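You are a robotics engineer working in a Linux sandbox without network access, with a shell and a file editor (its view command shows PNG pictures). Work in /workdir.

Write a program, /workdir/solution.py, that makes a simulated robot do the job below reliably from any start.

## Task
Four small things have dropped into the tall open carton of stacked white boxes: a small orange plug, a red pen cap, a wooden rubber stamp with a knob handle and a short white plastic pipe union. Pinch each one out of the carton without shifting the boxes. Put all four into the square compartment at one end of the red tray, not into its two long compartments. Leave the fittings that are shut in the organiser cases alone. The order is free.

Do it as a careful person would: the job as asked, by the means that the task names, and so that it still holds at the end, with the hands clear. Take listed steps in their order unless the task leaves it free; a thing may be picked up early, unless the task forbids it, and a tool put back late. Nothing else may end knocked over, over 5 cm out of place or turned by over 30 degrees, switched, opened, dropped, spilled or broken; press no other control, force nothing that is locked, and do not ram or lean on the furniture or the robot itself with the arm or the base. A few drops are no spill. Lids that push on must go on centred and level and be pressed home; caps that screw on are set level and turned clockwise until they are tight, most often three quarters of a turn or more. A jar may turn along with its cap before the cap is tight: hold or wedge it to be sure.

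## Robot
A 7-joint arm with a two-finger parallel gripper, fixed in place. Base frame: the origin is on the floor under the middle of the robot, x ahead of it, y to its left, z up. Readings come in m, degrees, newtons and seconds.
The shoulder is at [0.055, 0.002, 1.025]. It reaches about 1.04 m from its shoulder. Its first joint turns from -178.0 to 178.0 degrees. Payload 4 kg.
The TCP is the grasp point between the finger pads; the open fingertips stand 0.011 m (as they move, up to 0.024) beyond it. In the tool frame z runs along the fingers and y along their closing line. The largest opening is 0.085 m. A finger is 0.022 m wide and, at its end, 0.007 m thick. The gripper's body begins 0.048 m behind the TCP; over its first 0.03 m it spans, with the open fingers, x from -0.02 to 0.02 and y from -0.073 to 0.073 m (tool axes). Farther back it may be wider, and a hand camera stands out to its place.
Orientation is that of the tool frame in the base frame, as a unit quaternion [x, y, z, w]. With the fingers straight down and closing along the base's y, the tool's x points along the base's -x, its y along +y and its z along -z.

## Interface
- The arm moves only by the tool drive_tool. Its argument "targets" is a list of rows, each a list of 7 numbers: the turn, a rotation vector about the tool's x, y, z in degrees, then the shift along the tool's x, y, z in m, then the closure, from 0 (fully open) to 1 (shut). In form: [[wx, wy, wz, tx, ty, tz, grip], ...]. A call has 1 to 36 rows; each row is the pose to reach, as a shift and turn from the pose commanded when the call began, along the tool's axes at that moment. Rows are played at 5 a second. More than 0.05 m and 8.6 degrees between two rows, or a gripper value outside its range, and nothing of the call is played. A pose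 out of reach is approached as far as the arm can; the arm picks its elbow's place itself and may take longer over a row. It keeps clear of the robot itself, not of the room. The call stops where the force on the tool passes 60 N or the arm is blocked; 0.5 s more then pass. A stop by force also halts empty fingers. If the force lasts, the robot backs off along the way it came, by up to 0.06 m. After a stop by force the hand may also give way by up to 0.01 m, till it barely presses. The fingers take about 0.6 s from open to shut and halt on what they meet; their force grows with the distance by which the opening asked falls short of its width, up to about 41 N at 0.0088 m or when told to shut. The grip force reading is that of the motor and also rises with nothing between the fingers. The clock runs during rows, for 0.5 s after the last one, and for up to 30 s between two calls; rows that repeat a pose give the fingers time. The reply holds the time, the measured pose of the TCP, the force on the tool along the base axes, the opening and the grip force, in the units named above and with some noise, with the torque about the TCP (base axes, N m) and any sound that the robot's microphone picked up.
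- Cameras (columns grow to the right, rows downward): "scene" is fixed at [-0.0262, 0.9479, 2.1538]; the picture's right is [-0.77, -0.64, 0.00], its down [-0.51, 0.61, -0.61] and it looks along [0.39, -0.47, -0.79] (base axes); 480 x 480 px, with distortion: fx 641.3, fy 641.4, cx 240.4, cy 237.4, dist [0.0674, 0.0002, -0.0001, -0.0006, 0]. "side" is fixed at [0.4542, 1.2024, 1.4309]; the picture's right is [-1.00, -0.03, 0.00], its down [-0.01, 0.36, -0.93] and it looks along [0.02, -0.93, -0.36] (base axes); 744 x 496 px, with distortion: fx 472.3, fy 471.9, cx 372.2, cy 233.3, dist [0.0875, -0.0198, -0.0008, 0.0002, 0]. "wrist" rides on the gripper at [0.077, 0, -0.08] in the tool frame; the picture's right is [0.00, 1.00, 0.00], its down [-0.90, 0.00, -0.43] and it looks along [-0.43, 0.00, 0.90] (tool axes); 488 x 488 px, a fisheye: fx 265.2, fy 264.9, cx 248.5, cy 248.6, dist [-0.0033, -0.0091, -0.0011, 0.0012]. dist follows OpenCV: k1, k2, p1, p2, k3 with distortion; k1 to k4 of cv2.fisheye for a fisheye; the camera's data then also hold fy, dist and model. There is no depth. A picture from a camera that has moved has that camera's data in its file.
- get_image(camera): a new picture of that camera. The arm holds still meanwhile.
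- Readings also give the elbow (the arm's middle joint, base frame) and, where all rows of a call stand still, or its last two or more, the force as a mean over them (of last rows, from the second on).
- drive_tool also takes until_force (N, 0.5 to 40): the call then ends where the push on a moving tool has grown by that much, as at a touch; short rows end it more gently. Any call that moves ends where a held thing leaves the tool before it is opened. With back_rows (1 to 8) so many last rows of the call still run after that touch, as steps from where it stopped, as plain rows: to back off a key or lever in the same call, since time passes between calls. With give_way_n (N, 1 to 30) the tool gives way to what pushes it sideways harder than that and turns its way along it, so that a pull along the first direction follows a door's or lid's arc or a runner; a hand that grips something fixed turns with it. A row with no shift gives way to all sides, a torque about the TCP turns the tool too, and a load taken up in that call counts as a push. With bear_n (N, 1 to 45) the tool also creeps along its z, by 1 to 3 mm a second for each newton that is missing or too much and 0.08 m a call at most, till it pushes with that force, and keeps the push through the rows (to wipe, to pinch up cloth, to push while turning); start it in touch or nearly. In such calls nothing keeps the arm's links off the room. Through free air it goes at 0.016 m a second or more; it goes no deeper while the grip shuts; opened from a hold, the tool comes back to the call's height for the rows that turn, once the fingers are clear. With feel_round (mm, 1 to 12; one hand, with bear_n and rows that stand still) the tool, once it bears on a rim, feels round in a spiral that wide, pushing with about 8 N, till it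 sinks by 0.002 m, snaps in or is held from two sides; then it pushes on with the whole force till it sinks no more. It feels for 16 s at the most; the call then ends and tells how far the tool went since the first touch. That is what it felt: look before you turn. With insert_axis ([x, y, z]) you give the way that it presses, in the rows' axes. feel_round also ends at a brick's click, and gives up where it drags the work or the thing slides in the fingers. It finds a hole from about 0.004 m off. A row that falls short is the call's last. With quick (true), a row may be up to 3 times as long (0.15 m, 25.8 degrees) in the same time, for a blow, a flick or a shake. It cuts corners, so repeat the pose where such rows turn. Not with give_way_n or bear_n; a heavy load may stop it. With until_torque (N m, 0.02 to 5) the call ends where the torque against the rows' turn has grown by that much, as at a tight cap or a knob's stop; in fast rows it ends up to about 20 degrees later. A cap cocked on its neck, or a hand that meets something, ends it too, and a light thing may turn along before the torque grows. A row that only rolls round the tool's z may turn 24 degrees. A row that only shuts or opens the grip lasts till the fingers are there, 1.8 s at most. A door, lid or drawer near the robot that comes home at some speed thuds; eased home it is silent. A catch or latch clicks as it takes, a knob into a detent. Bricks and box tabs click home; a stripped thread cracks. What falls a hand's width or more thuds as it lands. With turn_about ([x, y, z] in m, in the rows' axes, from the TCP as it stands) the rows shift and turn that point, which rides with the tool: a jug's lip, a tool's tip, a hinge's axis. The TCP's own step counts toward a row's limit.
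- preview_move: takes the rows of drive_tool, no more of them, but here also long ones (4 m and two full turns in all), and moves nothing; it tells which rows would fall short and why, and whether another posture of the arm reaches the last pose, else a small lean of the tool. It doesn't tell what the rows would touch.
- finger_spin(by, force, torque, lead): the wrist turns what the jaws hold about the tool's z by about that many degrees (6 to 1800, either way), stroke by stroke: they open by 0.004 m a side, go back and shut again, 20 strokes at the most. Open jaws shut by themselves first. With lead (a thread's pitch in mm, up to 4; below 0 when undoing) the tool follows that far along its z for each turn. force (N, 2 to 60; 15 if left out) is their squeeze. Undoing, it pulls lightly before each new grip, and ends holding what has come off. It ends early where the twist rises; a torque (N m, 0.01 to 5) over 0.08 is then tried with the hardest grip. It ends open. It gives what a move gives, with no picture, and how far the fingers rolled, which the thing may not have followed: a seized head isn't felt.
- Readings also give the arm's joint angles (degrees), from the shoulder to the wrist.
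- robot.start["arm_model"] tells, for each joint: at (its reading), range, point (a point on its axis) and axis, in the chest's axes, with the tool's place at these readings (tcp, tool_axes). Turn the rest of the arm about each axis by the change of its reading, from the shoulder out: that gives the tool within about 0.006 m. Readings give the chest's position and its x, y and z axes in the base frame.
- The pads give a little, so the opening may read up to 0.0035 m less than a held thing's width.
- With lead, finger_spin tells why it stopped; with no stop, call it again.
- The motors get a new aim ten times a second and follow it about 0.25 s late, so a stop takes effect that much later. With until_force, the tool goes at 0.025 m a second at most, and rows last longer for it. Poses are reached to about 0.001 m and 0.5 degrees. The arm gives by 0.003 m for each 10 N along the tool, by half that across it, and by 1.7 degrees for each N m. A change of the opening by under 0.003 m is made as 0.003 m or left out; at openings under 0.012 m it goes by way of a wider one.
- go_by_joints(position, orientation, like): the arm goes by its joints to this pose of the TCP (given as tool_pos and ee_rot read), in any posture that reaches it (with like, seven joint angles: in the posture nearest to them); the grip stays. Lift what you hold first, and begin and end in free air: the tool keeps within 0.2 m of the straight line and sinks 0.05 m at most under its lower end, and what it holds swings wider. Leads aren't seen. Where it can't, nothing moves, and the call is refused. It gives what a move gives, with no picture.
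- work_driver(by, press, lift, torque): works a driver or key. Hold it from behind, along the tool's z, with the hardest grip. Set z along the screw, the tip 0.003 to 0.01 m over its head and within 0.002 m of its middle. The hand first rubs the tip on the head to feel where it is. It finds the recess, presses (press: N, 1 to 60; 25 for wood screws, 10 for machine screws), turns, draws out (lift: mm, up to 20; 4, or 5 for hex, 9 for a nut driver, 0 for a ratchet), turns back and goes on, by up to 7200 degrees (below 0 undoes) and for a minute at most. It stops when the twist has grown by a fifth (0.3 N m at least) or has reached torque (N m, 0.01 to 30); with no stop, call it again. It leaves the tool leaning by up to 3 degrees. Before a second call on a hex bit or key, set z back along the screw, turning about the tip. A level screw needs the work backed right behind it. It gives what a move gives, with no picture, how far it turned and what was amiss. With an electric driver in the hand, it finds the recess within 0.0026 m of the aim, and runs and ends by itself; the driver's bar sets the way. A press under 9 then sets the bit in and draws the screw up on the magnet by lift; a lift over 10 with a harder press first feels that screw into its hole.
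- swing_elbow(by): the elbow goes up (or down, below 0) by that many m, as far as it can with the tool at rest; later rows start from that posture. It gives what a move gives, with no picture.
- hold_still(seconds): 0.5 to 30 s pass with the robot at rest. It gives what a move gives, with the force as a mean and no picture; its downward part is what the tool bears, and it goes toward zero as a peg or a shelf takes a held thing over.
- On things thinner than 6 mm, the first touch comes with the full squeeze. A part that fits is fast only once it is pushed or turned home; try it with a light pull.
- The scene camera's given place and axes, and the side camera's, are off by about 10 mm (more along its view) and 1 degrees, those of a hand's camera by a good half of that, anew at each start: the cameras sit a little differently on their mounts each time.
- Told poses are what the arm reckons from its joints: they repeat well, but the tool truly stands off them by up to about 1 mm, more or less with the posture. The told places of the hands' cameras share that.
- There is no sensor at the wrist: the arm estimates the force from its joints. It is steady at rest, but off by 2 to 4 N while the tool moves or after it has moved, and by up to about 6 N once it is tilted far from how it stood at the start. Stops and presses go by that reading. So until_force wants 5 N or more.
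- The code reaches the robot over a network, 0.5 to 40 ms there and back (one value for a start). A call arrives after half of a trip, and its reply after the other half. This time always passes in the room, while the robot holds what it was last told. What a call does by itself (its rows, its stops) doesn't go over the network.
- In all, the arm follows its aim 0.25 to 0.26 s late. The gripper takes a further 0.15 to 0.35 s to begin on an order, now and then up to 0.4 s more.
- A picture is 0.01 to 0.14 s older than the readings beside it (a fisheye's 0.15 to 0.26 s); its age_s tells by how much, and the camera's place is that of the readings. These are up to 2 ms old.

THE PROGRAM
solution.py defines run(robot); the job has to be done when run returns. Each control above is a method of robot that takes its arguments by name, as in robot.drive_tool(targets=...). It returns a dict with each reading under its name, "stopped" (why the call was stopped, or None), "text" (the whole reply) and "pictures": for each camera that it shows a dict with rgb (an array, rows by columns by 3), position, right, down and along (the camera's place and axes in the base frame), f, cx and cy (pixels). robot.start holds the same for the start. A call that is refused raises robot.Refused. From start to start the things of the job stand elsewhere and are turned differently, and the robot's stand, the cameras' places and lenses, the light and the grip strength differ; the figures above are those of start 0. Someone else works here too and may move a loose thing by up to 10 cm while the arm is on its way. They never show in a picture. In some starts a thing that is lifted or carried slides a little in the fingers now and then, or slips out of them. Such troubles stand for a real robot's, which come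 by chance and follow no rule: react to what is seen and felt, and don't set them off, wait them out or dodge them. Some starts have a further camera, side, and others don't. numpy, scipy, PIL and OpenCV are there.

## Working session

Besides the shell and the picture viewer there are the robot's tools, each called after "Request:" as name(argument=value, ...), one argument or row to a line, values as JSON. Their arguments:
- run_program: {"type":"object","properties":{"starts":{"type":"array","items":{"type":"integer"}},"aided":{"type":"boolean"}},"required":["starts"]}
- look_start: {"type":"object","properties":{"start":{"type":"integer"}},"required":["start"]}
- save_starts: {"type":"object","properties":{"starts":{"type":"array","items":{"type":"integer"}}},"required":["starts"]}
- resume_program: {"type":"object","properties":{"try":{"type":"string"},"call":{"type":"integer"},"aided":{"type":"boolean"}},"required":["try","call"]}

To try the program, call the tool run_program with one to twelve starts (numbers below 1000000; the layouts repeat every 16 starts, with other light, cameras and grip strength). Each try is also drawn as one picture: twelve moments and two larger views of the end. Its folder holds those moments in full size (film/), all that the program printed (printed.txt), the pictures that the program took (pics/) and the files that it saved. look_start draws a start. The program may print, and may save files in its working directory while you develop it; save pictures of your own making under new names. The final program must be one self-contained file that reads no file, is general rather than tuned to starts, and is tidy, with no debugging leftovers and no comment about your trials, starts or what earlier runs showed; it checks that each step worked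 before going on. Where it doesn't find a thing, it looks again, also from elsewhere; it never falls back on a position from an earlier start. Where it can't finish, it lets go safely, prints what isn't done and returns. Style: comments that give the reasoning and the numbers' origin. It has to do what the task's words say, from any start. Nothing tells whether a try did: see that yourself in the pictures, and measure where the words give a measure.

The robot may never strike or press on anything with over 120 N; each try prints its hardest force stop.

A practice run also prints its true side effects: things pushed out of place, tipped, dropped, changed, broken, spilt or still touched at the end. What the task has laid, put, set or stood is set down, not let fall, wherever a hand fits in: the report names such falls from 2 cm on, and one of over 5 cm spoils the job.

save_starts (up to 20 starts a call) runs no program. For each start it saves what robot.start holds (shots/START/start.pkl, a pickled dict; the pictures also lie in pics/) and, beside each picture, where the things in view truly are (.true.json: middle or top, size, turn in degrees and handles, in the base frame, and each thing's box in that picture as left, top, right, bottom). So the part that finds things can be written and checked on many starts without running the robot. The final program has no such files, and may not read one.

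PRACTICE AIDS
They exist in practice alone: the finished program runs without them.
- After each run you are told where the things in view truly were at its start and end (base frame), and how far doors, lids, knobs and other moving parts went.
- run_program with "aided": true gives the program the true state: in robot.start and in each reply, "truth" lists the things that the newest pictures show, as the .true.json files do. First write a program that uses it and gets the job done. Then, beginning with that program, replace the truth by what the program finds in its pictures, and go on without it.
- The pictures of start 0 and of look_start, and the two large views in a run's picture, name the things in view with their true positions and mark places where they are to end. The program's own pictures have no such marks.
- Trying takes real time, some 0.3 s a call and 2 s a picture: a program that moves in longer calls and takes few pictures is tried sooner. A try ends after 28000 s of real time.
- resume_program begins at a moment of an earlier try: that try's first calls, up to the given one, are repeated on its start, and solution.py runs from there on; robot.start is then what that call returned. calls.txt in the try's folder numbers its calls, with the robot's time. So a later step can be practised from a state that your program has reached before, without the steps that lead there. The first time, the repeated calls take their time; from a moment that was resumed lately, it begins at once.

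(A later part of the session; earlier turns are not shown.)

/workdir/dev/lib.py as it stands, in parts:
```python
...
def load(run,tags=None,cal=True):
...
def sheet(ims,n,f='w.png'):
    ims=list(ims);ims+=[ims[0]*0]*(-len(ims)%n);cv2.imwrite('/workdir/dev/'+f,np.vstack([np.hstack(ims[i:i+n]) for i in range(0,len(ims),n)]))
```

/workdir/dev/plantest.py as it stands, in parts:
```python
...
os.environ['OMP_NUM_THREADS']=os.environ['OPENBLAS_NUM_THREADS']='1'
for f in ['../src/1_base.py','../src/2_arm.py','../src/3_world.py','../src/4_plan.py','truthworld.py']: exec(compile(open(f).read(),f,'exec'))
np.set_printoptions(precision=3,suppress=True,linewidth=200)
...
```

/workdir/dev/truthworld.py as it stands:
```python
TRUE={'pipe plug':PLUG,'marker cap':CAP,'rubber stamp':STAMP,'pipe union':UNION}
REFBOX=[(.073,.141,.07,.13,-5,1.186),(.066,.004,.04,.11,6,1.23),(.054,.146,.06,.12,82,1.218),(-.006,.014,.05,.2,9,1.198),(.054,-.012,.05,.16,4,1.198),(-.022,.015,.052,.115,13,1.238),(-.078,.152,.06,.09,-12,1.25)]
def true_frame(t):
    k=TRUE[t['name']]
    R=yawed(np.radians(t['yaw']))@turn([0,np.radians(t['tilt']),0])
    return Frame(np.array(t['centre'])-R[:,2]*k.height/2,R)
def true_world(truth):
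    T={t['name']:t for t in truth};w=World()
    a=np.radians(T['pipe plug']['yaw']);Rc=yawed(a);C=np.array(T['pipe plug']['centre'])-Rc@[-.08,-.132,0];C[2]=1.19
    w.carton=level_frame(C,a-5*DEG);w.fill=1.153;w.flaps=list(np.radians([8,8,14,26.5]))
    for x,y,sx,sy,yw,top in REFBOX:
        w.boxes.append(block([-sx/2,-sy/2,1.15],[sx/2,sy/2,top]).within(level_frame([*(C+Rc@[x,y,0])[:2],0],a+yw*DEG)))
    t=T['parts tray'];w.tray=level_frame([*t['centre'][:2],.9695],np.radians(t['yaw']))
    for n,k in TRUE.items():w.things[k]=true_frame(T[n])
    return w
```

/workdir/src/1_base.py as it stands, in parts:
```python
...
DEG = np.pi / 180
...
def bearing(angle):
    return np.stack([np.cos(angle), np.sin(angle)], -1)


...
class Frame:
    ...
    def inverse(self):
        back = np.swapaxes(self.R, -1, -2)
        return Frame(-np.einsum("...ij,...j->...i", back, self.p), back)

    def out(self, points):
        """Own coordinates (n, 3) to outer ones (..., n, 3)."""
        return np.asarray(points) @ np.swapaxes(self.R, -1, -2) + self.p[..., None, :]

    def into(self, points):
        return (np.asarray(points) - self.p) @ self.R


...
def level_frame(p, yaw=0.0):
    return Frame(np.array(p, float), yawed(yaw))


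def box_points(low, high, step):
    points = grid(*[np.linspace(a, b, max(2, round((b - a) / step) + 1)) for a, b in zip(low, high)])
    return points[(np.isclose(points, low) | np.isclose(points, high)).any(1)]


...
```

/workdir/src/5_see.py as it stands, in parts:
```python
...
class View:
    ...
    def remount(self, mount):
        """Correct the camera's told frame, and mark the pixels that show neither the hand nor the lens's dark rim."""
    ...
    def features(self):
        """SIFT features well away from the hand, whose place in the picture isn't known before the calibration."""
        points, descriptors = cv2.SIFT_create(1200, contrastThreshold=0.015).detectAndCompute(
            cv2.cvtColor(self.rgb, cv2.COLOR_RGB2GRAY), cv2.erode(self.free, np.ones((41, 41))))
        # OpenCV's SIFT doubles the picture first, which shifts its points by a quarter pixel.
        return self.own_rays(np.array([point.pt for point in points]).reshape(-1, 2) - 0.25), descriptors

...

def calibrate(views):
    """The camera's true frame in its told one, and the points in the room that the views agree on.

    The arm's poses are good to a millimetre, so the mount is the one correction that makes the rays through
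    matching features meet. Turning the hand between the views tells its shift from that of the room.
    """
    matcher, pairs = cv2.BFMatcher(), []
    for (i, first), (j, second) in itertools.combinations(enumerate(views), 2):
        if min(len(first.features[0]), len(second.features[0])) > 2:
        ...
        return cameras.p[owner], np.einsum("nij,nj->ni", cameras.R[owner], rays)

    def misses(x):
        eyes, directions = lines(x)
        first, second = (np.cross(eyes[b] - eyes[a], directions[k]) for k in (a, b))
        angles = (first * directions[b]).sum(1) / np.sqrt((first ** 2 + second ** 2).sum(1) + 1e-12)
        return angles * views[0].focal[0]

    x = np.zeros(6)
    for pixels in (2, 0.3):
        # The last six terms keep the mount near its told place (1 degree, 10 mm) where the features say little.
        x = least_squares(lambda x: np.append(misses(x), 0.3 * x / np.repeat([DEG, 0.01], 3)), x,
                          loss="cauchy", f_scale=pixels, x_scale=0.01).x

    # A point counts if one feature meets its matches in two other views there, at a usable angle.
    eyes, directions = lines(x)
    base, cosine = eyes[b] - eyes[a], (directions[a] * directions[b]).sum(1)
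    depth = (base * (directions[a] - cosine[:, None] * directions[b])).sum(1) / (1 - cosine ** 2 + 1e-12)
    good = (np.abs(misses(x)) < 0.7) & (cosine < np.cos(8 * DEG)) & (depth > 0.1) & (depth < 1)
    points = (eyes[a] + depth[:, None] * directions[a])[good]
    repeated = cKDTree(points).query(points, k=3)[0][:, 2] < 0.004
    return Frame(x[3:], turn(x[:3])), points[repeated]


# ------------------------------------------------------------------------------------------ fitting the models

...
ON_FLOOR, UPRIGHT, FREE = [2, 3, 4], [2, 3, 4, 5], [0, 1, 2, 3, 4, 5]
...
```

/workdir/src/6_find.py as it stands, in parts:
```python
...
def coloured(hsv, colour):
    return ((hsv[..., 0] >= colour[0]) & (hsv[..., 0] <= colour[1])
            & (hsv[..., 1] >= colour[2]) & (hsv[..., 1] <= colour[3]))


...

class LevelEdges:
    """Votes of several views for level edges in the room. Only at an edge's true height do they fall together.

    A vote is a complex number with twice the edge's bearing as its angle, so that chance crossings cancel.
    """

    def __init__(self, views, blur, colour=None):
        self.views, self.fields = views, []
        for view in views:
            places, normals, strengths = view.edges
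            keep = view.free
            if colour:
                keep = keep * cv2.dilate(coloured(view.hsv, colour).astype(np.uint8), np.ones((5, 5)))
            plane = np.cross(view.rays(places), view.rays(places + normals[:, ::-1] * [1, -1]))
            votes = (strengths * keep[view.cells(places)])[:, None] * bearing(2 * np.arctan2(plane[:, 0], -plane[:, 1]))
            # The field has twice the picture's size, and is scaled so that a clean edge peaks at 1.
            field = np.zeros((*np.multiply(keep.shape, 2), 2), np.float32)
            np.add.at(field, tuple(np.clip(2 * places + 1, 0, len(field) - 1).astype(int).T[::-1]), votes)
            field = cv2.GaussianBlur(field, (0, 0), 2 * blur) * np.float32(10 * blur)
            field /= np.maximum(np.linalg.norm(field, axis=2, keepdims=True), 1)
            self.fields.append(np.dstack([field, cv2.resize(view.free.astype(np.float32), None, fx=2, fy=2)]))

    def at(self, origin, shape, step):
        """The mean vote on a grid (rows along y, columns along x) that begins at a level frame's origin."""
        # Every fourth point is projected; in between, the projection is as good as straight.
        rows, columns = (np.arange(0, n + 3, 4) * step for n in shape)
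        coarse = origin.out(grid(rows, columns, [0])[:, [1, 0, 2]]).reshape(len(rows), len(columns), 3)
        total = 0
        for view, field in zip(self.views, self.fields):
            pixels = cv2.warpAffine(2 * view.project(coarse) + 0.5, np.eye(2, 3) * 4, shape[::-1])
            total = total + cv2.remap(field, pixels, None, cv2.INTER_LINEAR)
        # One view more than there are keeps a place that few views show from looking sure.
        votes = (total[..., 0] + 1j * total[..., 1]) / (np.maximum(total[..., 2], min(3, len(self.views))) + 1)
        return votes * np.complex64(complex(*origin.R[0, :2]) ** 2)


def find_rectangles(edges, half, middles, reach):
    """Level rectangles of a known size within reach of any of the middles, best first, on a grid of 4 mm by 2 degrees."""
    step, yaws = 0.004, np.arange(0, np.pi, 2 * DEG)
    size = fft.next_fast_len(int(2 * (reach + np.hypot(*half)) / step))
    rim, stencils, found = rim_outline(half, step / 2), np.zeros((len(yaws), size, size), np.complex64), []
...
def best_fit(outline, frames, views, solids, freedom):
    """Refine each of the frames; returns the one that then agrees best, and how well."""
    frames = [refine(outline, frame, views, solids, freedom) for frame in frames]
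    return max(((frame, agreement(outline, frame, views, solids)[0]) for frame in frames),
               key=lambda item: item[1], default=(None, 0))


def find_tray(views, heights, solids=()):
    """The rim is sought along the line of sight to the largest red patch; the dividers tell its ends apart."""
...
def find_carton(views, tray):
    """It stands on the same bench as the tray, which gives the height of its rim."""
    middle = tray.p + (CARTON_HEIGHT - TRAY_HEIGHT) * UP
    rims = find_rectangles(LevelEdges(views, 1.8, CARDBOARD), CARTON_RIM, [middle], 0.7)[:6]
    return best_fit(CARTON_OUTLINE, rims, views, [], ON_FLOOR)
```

View /workdir/dev/w.png

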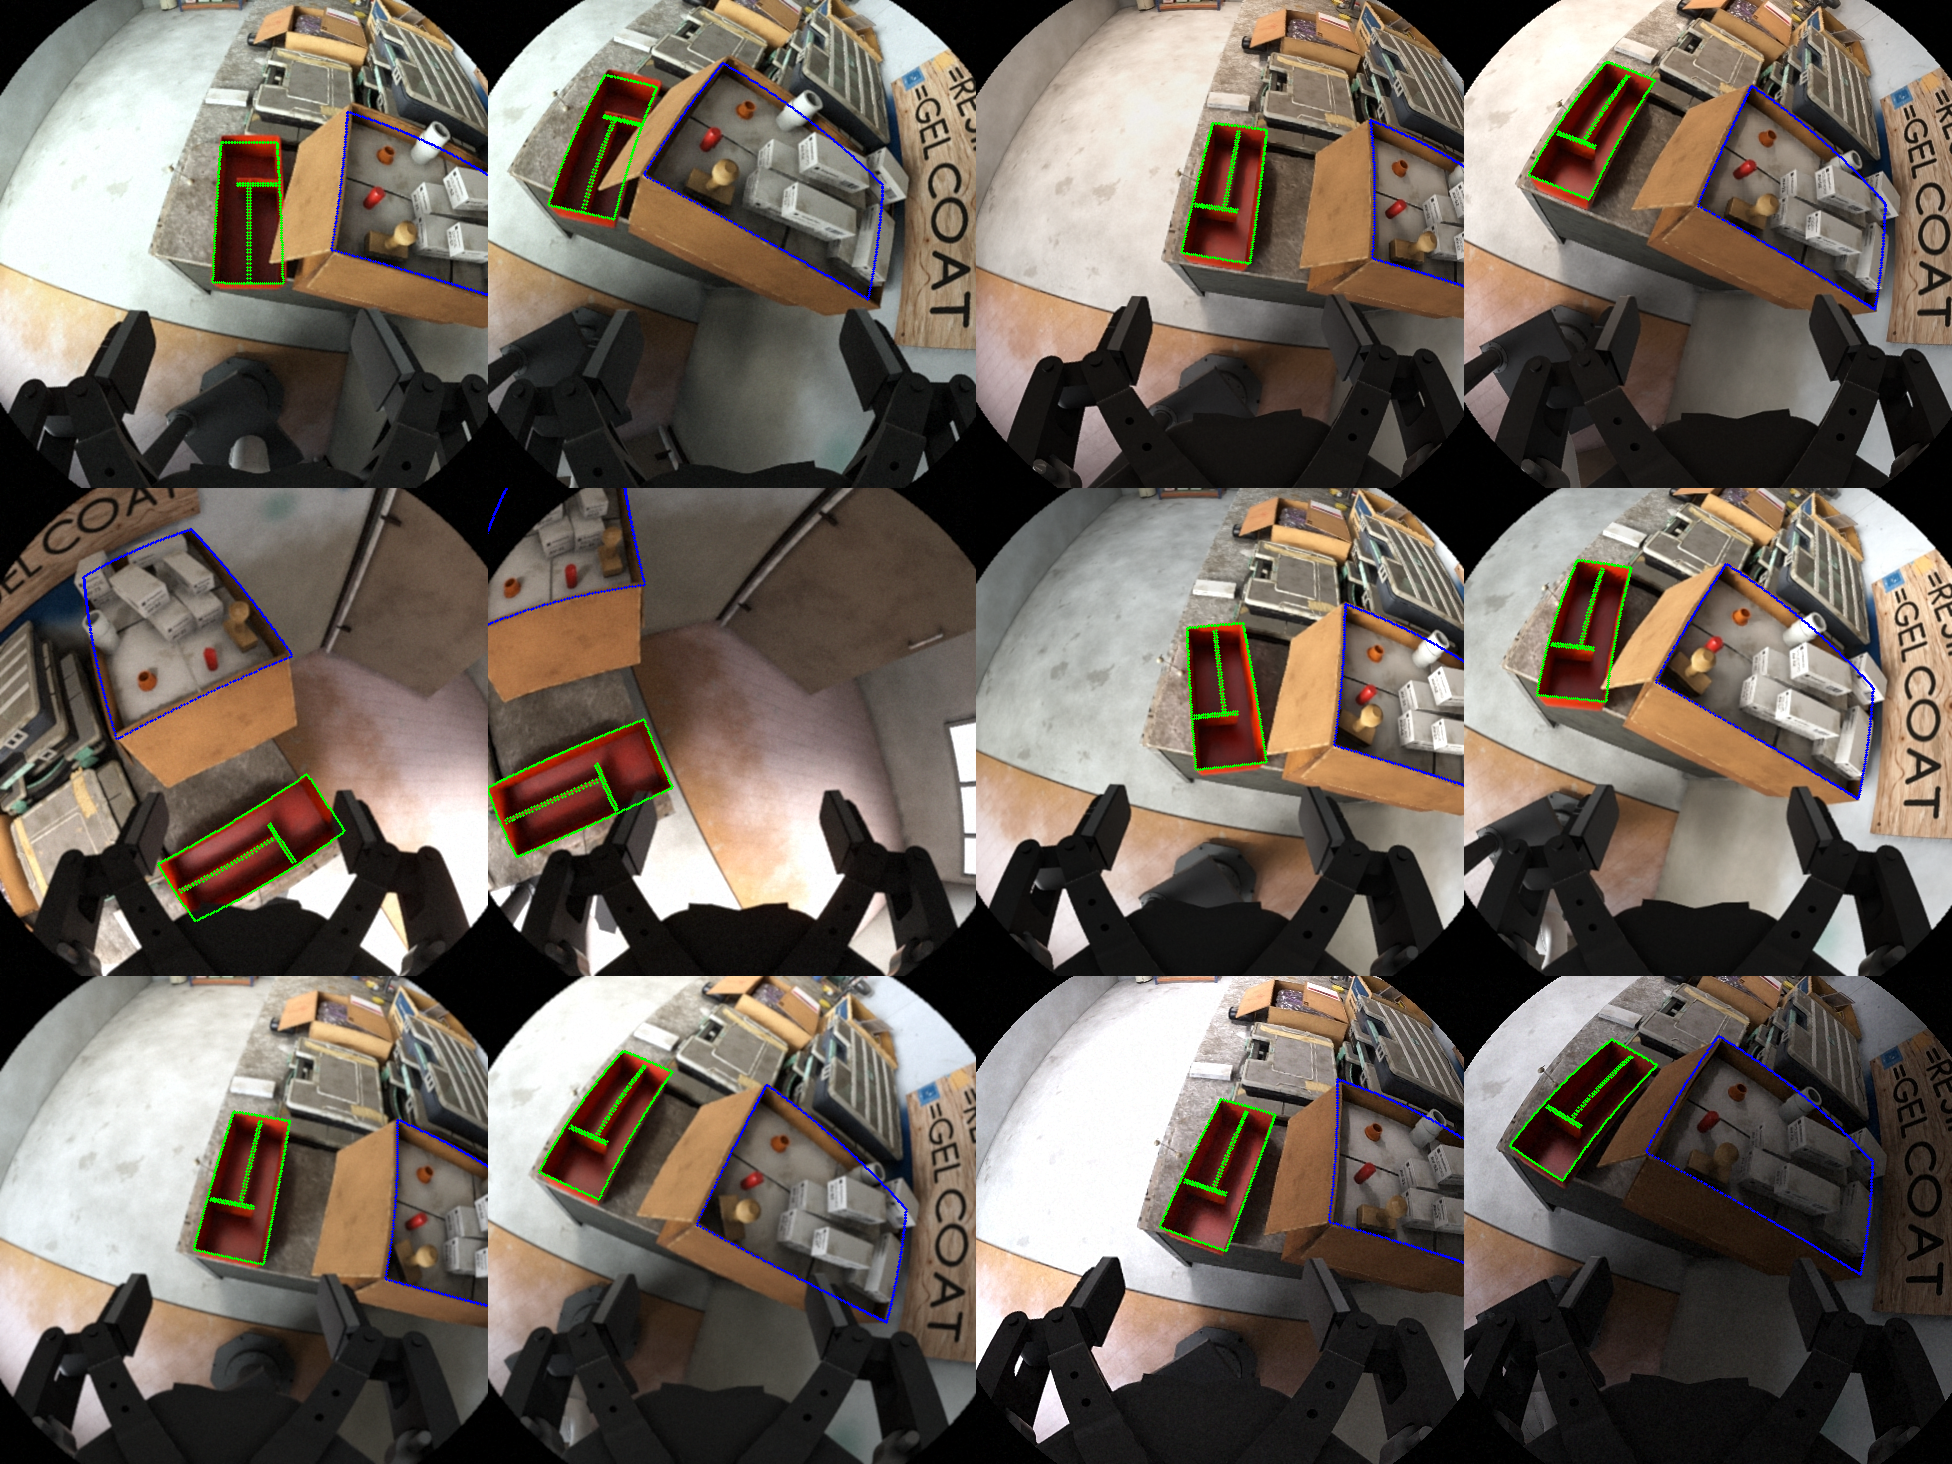

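```bash
cd /workdir/dev && cat > t1.py <<'EOF'
from lib import *
src=open('../src/5_see.py').read()
for s in (0,3,5,6,9,10):
    D,V=load(f'003_start{s}',['sweep']);T=json.load(open(f'../shots/{s}/pics/000_scene.true.json'))['things'];w=true_world(T)
    print(s,'full',D['mount'].p*1000,Rotation.from_matrix(D['mount'].R).as_rotvec(degrees=True).round(2),[len(v.features[0]) for v in V])
    for prior in (.3,1.5,4,1000):
        exec(src[src.index('def calibrate'):src.index('# ------------------------------------------------------------------------------------------ fitting')].replace('0.3 * x /',f'{prior} * x /').replace('loss="cauchy"','loss=lambda z:np.array([np.where(np.arange(len(z))>=len(z)-6,z,np.log1p(z)),np.where(np.arange(len(z))>=len(z)-6,1,1/(1+z)),np.where(np.arange(len(z))>=len(z)-6,0,-1/(1+z)**2)])'))
        m,P=calibrate(V)
        for v in V:v.remount(m)
        tray,a=find_tray(V,np.arange(.9,1.05,.005));c,b=find_carton(V,tray)
        e=w.tray.inverse@tray;f=w.carton.inverse@c;yw=lambda f:round(np.degrees(np.arctan2(f.R[1,0],f.R[0,0])),1)
        print('   ',prior,(m.p*1000).round(1),Rotation.from_matrix(m.R).as_rotvec(degrees=True).round(2),e.p.round(3),yw(e),round(a,2),f.p.round(3),yw(f),round(b,2))
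EOF
python t1.py 2>&1 | sed 's/np.float[0-9]*//g'
```

```text
0 full [-1.4526 -1.5139 12.0353] [ 0.31 -0.04  0.26] [760, 668, 674, 751, 662]
    0.3 [ -1.7 -16.8  34.8] [0.63 0.15 0.27] [ 0.03   0.001 -0.047] -0.2 0.34 [-0.036 -0.001 -0.047] -179.9 0.24
    1.5 [-3.  -5.6  8.6] [0.31 0.28 0.13] [ 0.004 -0.003  0.003] -0.2 0.45 [-0.003  0.001  0.003] 179.9 0.35
    4 [-1.7 -1.9  0.8] [0.16 0.14 0.06] [-0.004 -0.003  0.012] -0.1 0.39 [ 0.005 -0.001  0.012] 179.9 0.4
    1000 [ 0. -0. -0.] [0. 0. 0.] [-0.008 -0.002  0.012] -0.1 0.36 [ 0.007 -0.002  0.012] 179.8 0.4
3 full [-5.499   0.68   -6.9904] [-0.03 -0.07  0.25] [659, 522, 546, 757, 598]
    0.3 [-7.3 -8.3  0.9] [-0.14  0.02  0.31] [-0.011  0.    -0.014] -0.1 0.54 [-0.012  0.003 -0.014] 179.8 0.3
    1.5 [-6.1 -3.5 -2. ] [-0.01 -0.05  0.27] [-0.005  0.001 -0.009] -0.1 0.6 [-0.006  0.003 -0.009] 179.8 0.34
    4 [-3.4 -1.4 -1.1] [ 0.09 -0.16  0.2 ] [-0.005  0.002 -0.01 ] -0.0 0.6 [-0.006 -0.    -0.01 ] 179.9 0.3
    1000 [-0. -0. -0.] [ 0. -0.  0.] [-0.005  0.006 -0.014] 0.2 0.52 [-0.007  0.005 -0.014] 179.6 0.29
5 full [ -0.0213  -4.4118 -13.4382] [-0.35 -0.25  0.71] [613, 661, 790, 451, 419]
    0.3 [ -1.9 -12.   -7.8] [-0.37 -0.14  0.79] [ 0.005  0.008 -0.005] -0.1 0.49 [ 0.007  0.002 -0.005] 179.9 0.37
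    1.5 [ 1.1 -5.9 -5. ] [-0.16 -0.28  0.84] [ 0.005  0.004 -0.011] -0.1 0.53 [ 0.008  0.006 -0.011] 180.0 0.36
    4 [ 1.3 -2.1 -1.9] [-0.01 -0.24  0.7 ] [ 0.004  0.003 -0.017] -0.2 0.45 [ 0.009 -0.002 -0.017] 179.8 0.35
    1000 [-0.  0.  0.] [-0. -0.  0.] [ 0.007 -0.001 -0.023] 0.2 0.31 [ 0.007  0.004 -0.023] -179.7 0.31
6 full [ 4.8781  0.4712 -8.9833] [ 0.1   0.34 -0.29] [738, 716, 680, 803, 624]
    0.3 [ 5.6 -2.7 -5.1] [ 0.01  0.24 -0.32] [-0.004  0.001 -0.007] -0.3 0.65 [-0.005  0.004 -0.007] 179.9 0.33
    1.5 [ 4.9 -2.3 -3.2] [ 0.07  0.29 -0.3 ] [-0.006  0.001 -0.01 ] -0.3 0.61 [-0.006  0.004 -0.01 ] 180.0 0.31
    4 [ 3.6 -0.9 -1.2] [ 0.11  0.35 -0.24] [-0.006  0.    -0.013] -0.4 0.55 [-0.005  0.003 -0.013] 180.0 0.26
    1000 [ 0. -0. -0.] [ 0.  0. -0.] [-0.004 -0.007 -0.014] -0.5 0.51 [-0.    -0.003 -0.014] 179.6 0.26
9 full [  8.3166   0.6868 -12.0288] [0.31 0.26 0.06] [717, 543, 428, 821, 633]
    0.3 [  8.    2.2 -12.5] [0.28 0.29 0.1 ] [0.002 0.005 0.003] -0.2 0.62 [0.006 0.004 0.003] -0.3 0.36
    1.5 [ 8.  -2.2 -4.9] [0.31 0.29 0.09] [-0.007  0.002 -0.009] -0.2 0.56 [-0.002  0.006 -0.009] -0.1 0.29
    4 [ 5.2 -1.  -1.5] [0.22 0.4  0.11] [-0.006  0.001 -0.013] -0.2 0.48 [ 0.04  -0.    -0.013] 0.2 0.23
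    1000 [0. 0. 0.] [0. 0. 0.] [ 0.001 -0.005 -0.011] 0.6 0.31 [ 0.005 -0.006 -0.011] -0.4 0.31
10 full [ 6.57    7.2038 -3.0014] [-0.46 -0.07 -0.08] [695, 662, 647, 733, 592]
    0.3 [ 2.4 17.2 -5. ] [-0.12  0.26  0.01] [0.008 0.002 0.003] -0.2 0.62 [ 0.007 -0.006  0.003] -179.9 0.36
    1.5 [4.5 4.7 1.3] [-0.4   0.08 -0.03] [-0.005 -0.003 -0.006] -0.1 0.58 [-0.007  0.001 -0.006] 179.9 0.36
    4 [3.2 2.2 1.3] [-0.33  0.2  -0.01] [-0.007 -0.003 -0.004] -0.1 0.56 [-0.009 -0.001 -0.004] 179.9 0.36
    1000 [0. 0. 0.] [-0.  0.  0.] [-0.008 -0.008  0.004] -0.1 0.47 [-0.009 -0.008  0.004] -180.0 0.26
```

```bash
cd /workdir && python - <<'EOF'
s=open('src/5_see.py').read()
old=s[s.index("    x = np.zeros(6)\n    for pixels in (2, 0.3):"):s.index("    # A point counts if")]
new='''    def costs(x, pixels):
        # Misses of more than some pixels count ever less. The last six terms keep the mount near its told place
        # (1 degree, 10 mm), the more firmly the fewer views there are to fix it.
        miss = misses(x)
        return np.append(np.sign(miss) * pixels * np.sqrt(np.log1p((miss / pixels) ** 2)),
                         40 / len(views) ** 2 * x / np.repeat([DEG, 0.01], 3))

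    x = np.zeros(6)
    for pixels in (2, 0.3):
        x = least_squares(costs, x, args=(pixels,), x_scale=0.01).x

'''
open('src/5_see.py','w').write(s.replace(old,new))
EOF
cd dev && cat > t1.py <<'EOF'
from lib import *
ims=[]
for s in (0,3,5,6,9,10):
    D,V=load(f'003_start{s}',['sweep','carton','tray']);T=json.load(open(f'../shots/{s}/pics/000_scene.true.json'))['things'];w=true_world(T)
    t=time.time();m,P=calibrate(V);print(s,(m.p-D['mount'].p)*1000,len(P),round(time.time()-t,1))
    tray,a=find_tray(V,np.arange(.95,1.0,.005));c,b=find_carton(V,tray)
    e=w.tray.inverse@tray;f=w.carton.inverse@c;yw=lambda f:round(np.degrees(np.arctan2(f.R[1,0],f.R[0,0])),1)
    print('  ',e.p,yw(e),round(a,2),f.p,yw(f),round(b,2))
    rims=find_rectangles(LevelEdges(V,1.8,CARDBOARD),CARTON_RIM,[c.p*[0,0,1]+tray.p*[1,1,0]],.7)
    print('   ',[(np.linalg.norm((r.p-c.p)).round(3),round(best_fit(CARTON_OUTLINE,[r],V,[],ON_FLOOR)[1],2)) for r in rims[:6]], round(best_fit(TRAY_OUTLINE,[tray@level_frame([0,0,0],np.pi)],V,[],UPRIGHT)[1],2))
    c=w.carton
    t=time.time();E=LevelEdges([v for v in V if v.tag=='carton'],.8);zs=np.arange(-.09,.1,.0015)
    vol=np.array([E.at(c@level_frame([-.15,-.23,z]),(460,300),.001) for z in zs]);print('   vol',round(time.time()-t,1))
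    A=np.abs(vol);ok=(A>.36)&(A>=ndimage.maximum_filter1d(A,7,axis=0))
    en=ok[:,16:-16,16:-16].sum((1,2));print('   ',[(round(zs[i]+1.19,4),en[i]) for i in np.argsort(-en)[:7]])
    H=np.where(ok,zs[:,None,None]+1,0).max(0)
    im=cv2.applyColorMap(np.clip((H-1+.06)/.15*255,0,255).astype(np.uint8),cv2.COLORMAP_TURBO);im[H==0]=0;im=cv2.resize(im[::-1],None,fx=1.4,fy=1.4,interpolation=cv2.INTER_NEAREST)
    Q=c.into(P);im2=np.zeros((644,420,3),np.uint8)
    for q in Q: cv2.circle(im2,(int(260+q[0]*400),int(250-q[1]*400)),1,[int(x) for x in cv2.applyColorMap(np.uint8([[np.clip((q[2]+.35)/.6*255,0,255)]]),cv2.COLORMAP_TURBO)[0,0]],-1)
    for q in np.vstack([CARTON_OUTLINE.points,c.into(tray.out(TRAY_OUTLINE.points))]):im2[int(250-q[1]*400),int(260+q[0]*400)]=255
    ims+=[im]+[im2]*(s in(0,5))
sheet(ims,4)
EOF
python t1.py 2>&1 | sed 's/np.[a-z]*[0-9][0-9]//g'
```

```text
0 [-0.1344  0.0017  0.0088] 985 1.6
   [ 0.0002 -0.0003 -0.001 ] -0.4 0.43 [ 0.0016 -0.0028 -0.001 ] 179.8 0.28
    [((0.001), (0.28))] 0.39
   vol 3.5
    [((1.196), (2401)), ((1.1975), (2310)), ((1.202), (2176)), ((1.199), (2083)), ((1.1945), (2081)), ((1.2005), (2081)), ((1.2395), (1993))]
3 [-0.0005 -0.0287  0.0121] 422 1.4
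   [ 0.0015  0.0027 -0.0023] -0.1 0.64 [ 0.0022  0.0037 -0.0023] 180.0 0.31
    [((0.001), (0.31))] 0.49
   vol 3.8
    [((1.238), (2650)), ((1.196), (2621)), ((1.1945), (2613)), ((1.1975), (2601)), ((1.199), (2589)), ((1.2005), (2527)), ((1.2395), (2477))]
5 [0.0183 0.0124 0.0107] 460 1.3
   [0.0013 0.0004 0.0001] 0.0 0.61 [ 0.0027 -0.0036  0.0001] -180.0 0.33
    [((0.002), (0.33))] 0.43
   vol 3.0
    [((1.199), (2518)), ((1.2125), (2487)), ((1.217), (2394)), ((1.2215), (2380)), ((1.2155), (2378)), ((1.211), (2378)), ((1.208), (2378))]
6 [-0.0291  0.0229  0.0014] 815 1.5
   [ 0.0006  0.0007 -0.0001] -0.3 0.61 [ 0.001  -0.0026 -0.0001] 179.5 0.28
    [((0.002), (0.28))] 0.45
   vol 2.7
    [((1.2155), (2355)), ((1.2395), (2341)), ((1.196), (2302)), ((1.1975), (2275)), ((1.202), (2238)), ((1.199), (2224)), ((1.241), (2196))]
9 [-0.0555 -0.0267  0.004 ] 518 1.3
   [0.0001 0.0037 0.0022] -0.1 0.63 [ 0.0032 -0.0011  0.0022] -0.8 0.27
    [((0.003), (0.27))] 0.47
   vol 2.9
    [((1.241), (2308)), ((1.199), (2210)), ((1.2425), (2085)), ((1.2395), (2080)), ((1.1975), (2070)), ((1.238), (2070)), ((1.244), (2053))]
10 [-0.0676  0.0179  0.0878] 411 1.4
   [-0.     -0.0004 -0.0001] -0.1 0.58 [-0.0014 -0.0013 -0.0001] 179.4 0.32
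    [((0.001), (0.32))] 0.43
   vol 2.7
    [((1.199), (2262)), ((1.1975), (2242)), ((1.196), (2228)), ((1.2005), (2169)), ((1.2125), (2072)), ((1.214), (2048)), ((1.1945), (2015))]
```

View /workdir/dev/w.png

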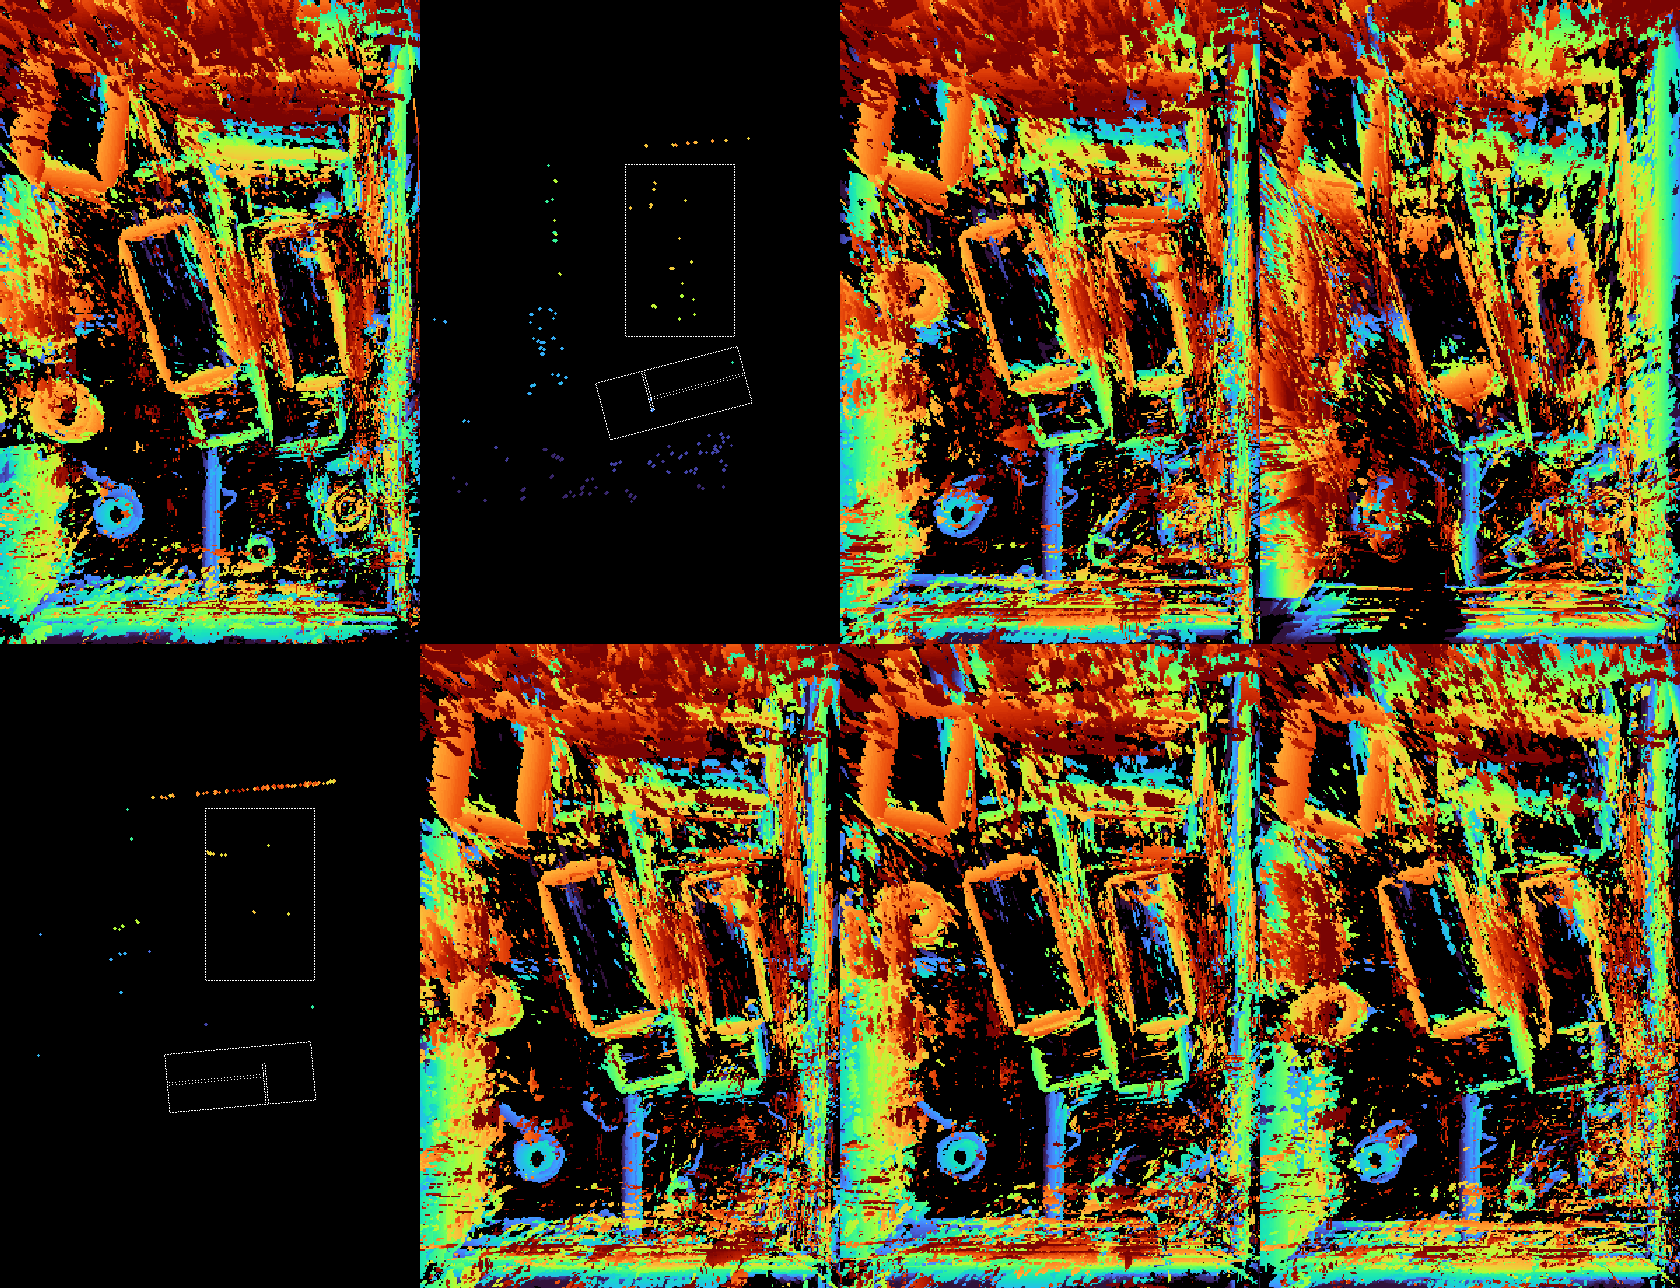

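```bash
cd /workdir && python - <<'EOF'
s=open('src/6_find.py').read()
old=s[s.index("class LevelEdges"):s.index("    def at(self")]
new='''class LevelEdges:
    """Votes of several views for level edges in the room. Only at an edge's true height do they fall together.

    A vote is a complex number with twice the edge's bearing as its angle, so that chance crossings cancel.
    """

    def __init__(self, views, blur, colour=None):
        self.views, self.fields, self.sightings = views, [], []
        for view in views:
            places, normals, strengths = view.edges
            keep = view.free
            if colour:
                keep = keep * cv2.dilate(coloured(view.hsv, colour).astype(np.uint8), np.ones((5, 5)))
            kept = keep[view.cells(places)] > 0
            places, normals, strengths, rays = places[kept], normals[kept], strengths[kept], view.rays(places[kept])
            plane = np.cross(rays, view.rays(places + normals[:, ::-1] * [1, -1]))
            bearings = np.arctan2(plane[:, 0], -plane[:, 1])
            # The field has twice the picture's size, and is scaled so that a clean edge peaks at 1.
            field = np.zeros((*np.multiply(keep.shape, 2), 2), np.float32)
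            np.add.at(field, tuple((2 * places + 1).astype(int).T[::-1]), strengths[:, None] * bearing(2 * bearings))
            field = cv2.GaussianBlur(field, (0, 0), 2 * blur) * np.float32(10 * blur)
            field /= np.maximum(np.linalg.norm(field, axis=2, keepdims=True), 1)
            self.fields.append(np.dstack([field, cv2.resize(view.free.astype(np.float32), None, fx=2, fy=2)]))
            self.sightings.append((rays, bearings))

    def points(self, frame, half, heights, step):
        """Give each edge pixel over a rectangle the one height at which the views agree best on a piece through it.

        Returns rows of x, y, z and bearing in the level frame, the mean vote, and the view's number.
        """
        rows = []
        for number, (view, (rays, bearings)) in enumerate(zip(self.views, self.sightings)):
            rays = rays @ frame.R
            slopes = rays[:, :2] / np.minimum(rays[:, 2:], -0.05)
            eye = frame.into(view.frame.p)
            rows.append(np.c_[eye[:2] - eye[2] * slopes, slopes, bearings - heading_of(frame), np.full(len(rays), number)])
        rows = np.vstack(rows).astype(np.float32)
        rows = rows[np.any([(np.abs(rows[:, :2] + z * rows[:, 2:4]) < half).all(1) for z in heights[::8]], 0)]
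        along, turned = bearing(rows[:, 4]), np.exp(-2j * rows[:, 4])
        shape, best, best_z = tuple(int(2 * h / step) for h in half[::-1]), np.zeros(len(rows)), np.zeros(len(rows))
        for z in heights:
            votes = np.pad(self.at(frame @ level_frame([-half[0], -half[1], z]), shape, step), 1)
            cells = (rows[:, :2] + np.float32(z) * rows[:, 2:4] + np.float32(half)) / np.float32(step) + 1.5
            piece = np.clip(cells + np.arange(-6, 7, 3, np.float32)[:, None, None] * along, 0, shape[::-1]).astype(np.int32)
            vote = (votes[piece[..., 1], piece[..., 0]].mean(0) * turned).real
            best_z[vote > best], best = z, np.maximum(best, vote)
        return np.c_[rows[:, :2] + best_z[:, None] * rows[:, 2:4], best_z, rows[:, 4], best, rows[:, 5]]

'''
s=s.replace(old,new).replace('np.arange(-6, 7, 3, np.float32)','np.float32([-6, -3, 0, 3, 6])')
open('src/6_find.py','w').write(s)
s=open('src/1_base.py').read()
s=s.replace('def box_points','def heading_of(frame):\n    return np.arctan2(frame.R[1, 0], frame.R[0, 0])\n\n\ndef box_points')
open('src/1_base.py','w').write(s)
EOF
cd dev && cat > t1.py <<'EOF'
from lib import *
ims=[]
for s in (0,3,5,6,9,10):
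    D,V=load(f'003_start{s}',['sweep','carton','tray']);T=json.load(open(f'../shots/{s}/pics/000_scene.true.json'))['things'];w=true_world(T)
    c=w.carton
    t=time.time();E=LevelEdges([v for v in V if v.tag=='carton' or v in (V[0],V[3],V[4])],.7);zs=np.arange(-.09,.1,.0015)
    P=E.points(c,(.15,.23),zs,.001);print(s,len(P),round(time.time()-t,1));np.save(f'cache/P{s}.npy',P)
EOF
python t1.py; cat > t2.py <<'EOF'
from lib import *
ims=[]
for s in (0,3,5,6,9,10):
    P=np.load(f'cache/P{s}.npy');P=P[P[:,4]>float(sys.argv[1])]
    F=np.c_[P[:,:2]/.002,P[:,2]/.002,bearing(2*P[:,3])/.4];n=cKDTree(F).query_ball_point(F,1,return_length=True);P=P[n>=int(sys.argv[2])]
    im=np.zeros((690,450,3),np.uint8)
    for p in P[np.argsort(P[:,2])]:
        cv2.circle(im,(int(225+p[0]*1500),int(345-p[1]*1500)),1,[int(x) for x in cv2.applyColorMap(np.uint8([[np.clip((p[2]+.06)/.15*255,0,255)]]),cv2.COLORMAP_TURBO)[0,0]],-1)
    ims.append(im);h,b=np.histogram(P[:,2],np.arange(-.09075,.1,.0015));print([(round(b[i]+1.19075,4),h[i]) for i in np.argsort(-h)[:9]])
sheet(ims,3)
EOF
python t2.py .4 8 | sed 's/np.[a-z]*[0-9][0-9]//g'
```

```text
0 172902 6.7
3 142830 6.1
5 102117 5.2
6 138831 5.6
9 137109 5.7
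10 173783 6.8
[((1.1525), (2866)), ((1.238), (1799)), ((1.187), (1650)), ((1.193), (1487)), ((1.1915), (1486)), ((1.1885), (1472)), ((1.19), (1261)), ((1.1945), (1211)), ((1.151), (1186))]
[((1.151), (2481)), ((1.1525), (1934)), ((1.1855), (1542)), ((1.19), (1518)), ((1.244), (1237)), ((1.187), (1198)), ((1.2365), (1147)), ((1.1975), (1122)), ((1.2185), (1081))]
[((1.193), (913)), ((1.187), (771)), ((1.229), (696)), ((1.154), (691)), ((1.1915), (603)), ((1.238), (588)), ((1.217), (571)), ((1.1945), (538)), ((1.1855), (466))]
[((1.1525), (2029)), ((1.1885), (1890)), ((1.154), (1709)), ((1.187), (1534)), ((1.2395), (1530)), ((1.1915), (1417)), ((1.193), (1395)), ((1.19), (1268)), ((1.2185), (1069))]
[((1.1555), (1625)), ((1.19), (1596)), ((1.2395), (1521)), ((1.1915), (1287)), ((1.157), (1258)), ((1.193), (1205)), ((1.1945), (1179)), ((1.154), (1134)), ((1.241), (920))]
[((1.1525), (2368)), ((1.238), (1554)), ((1.151), (1345)), ((1.187), (1115)), ((1.19), (1081)), ((1.1855), (1075)), ((1.154), (1003)), ((1.2335), (730)), ((1.244), (724))]
```

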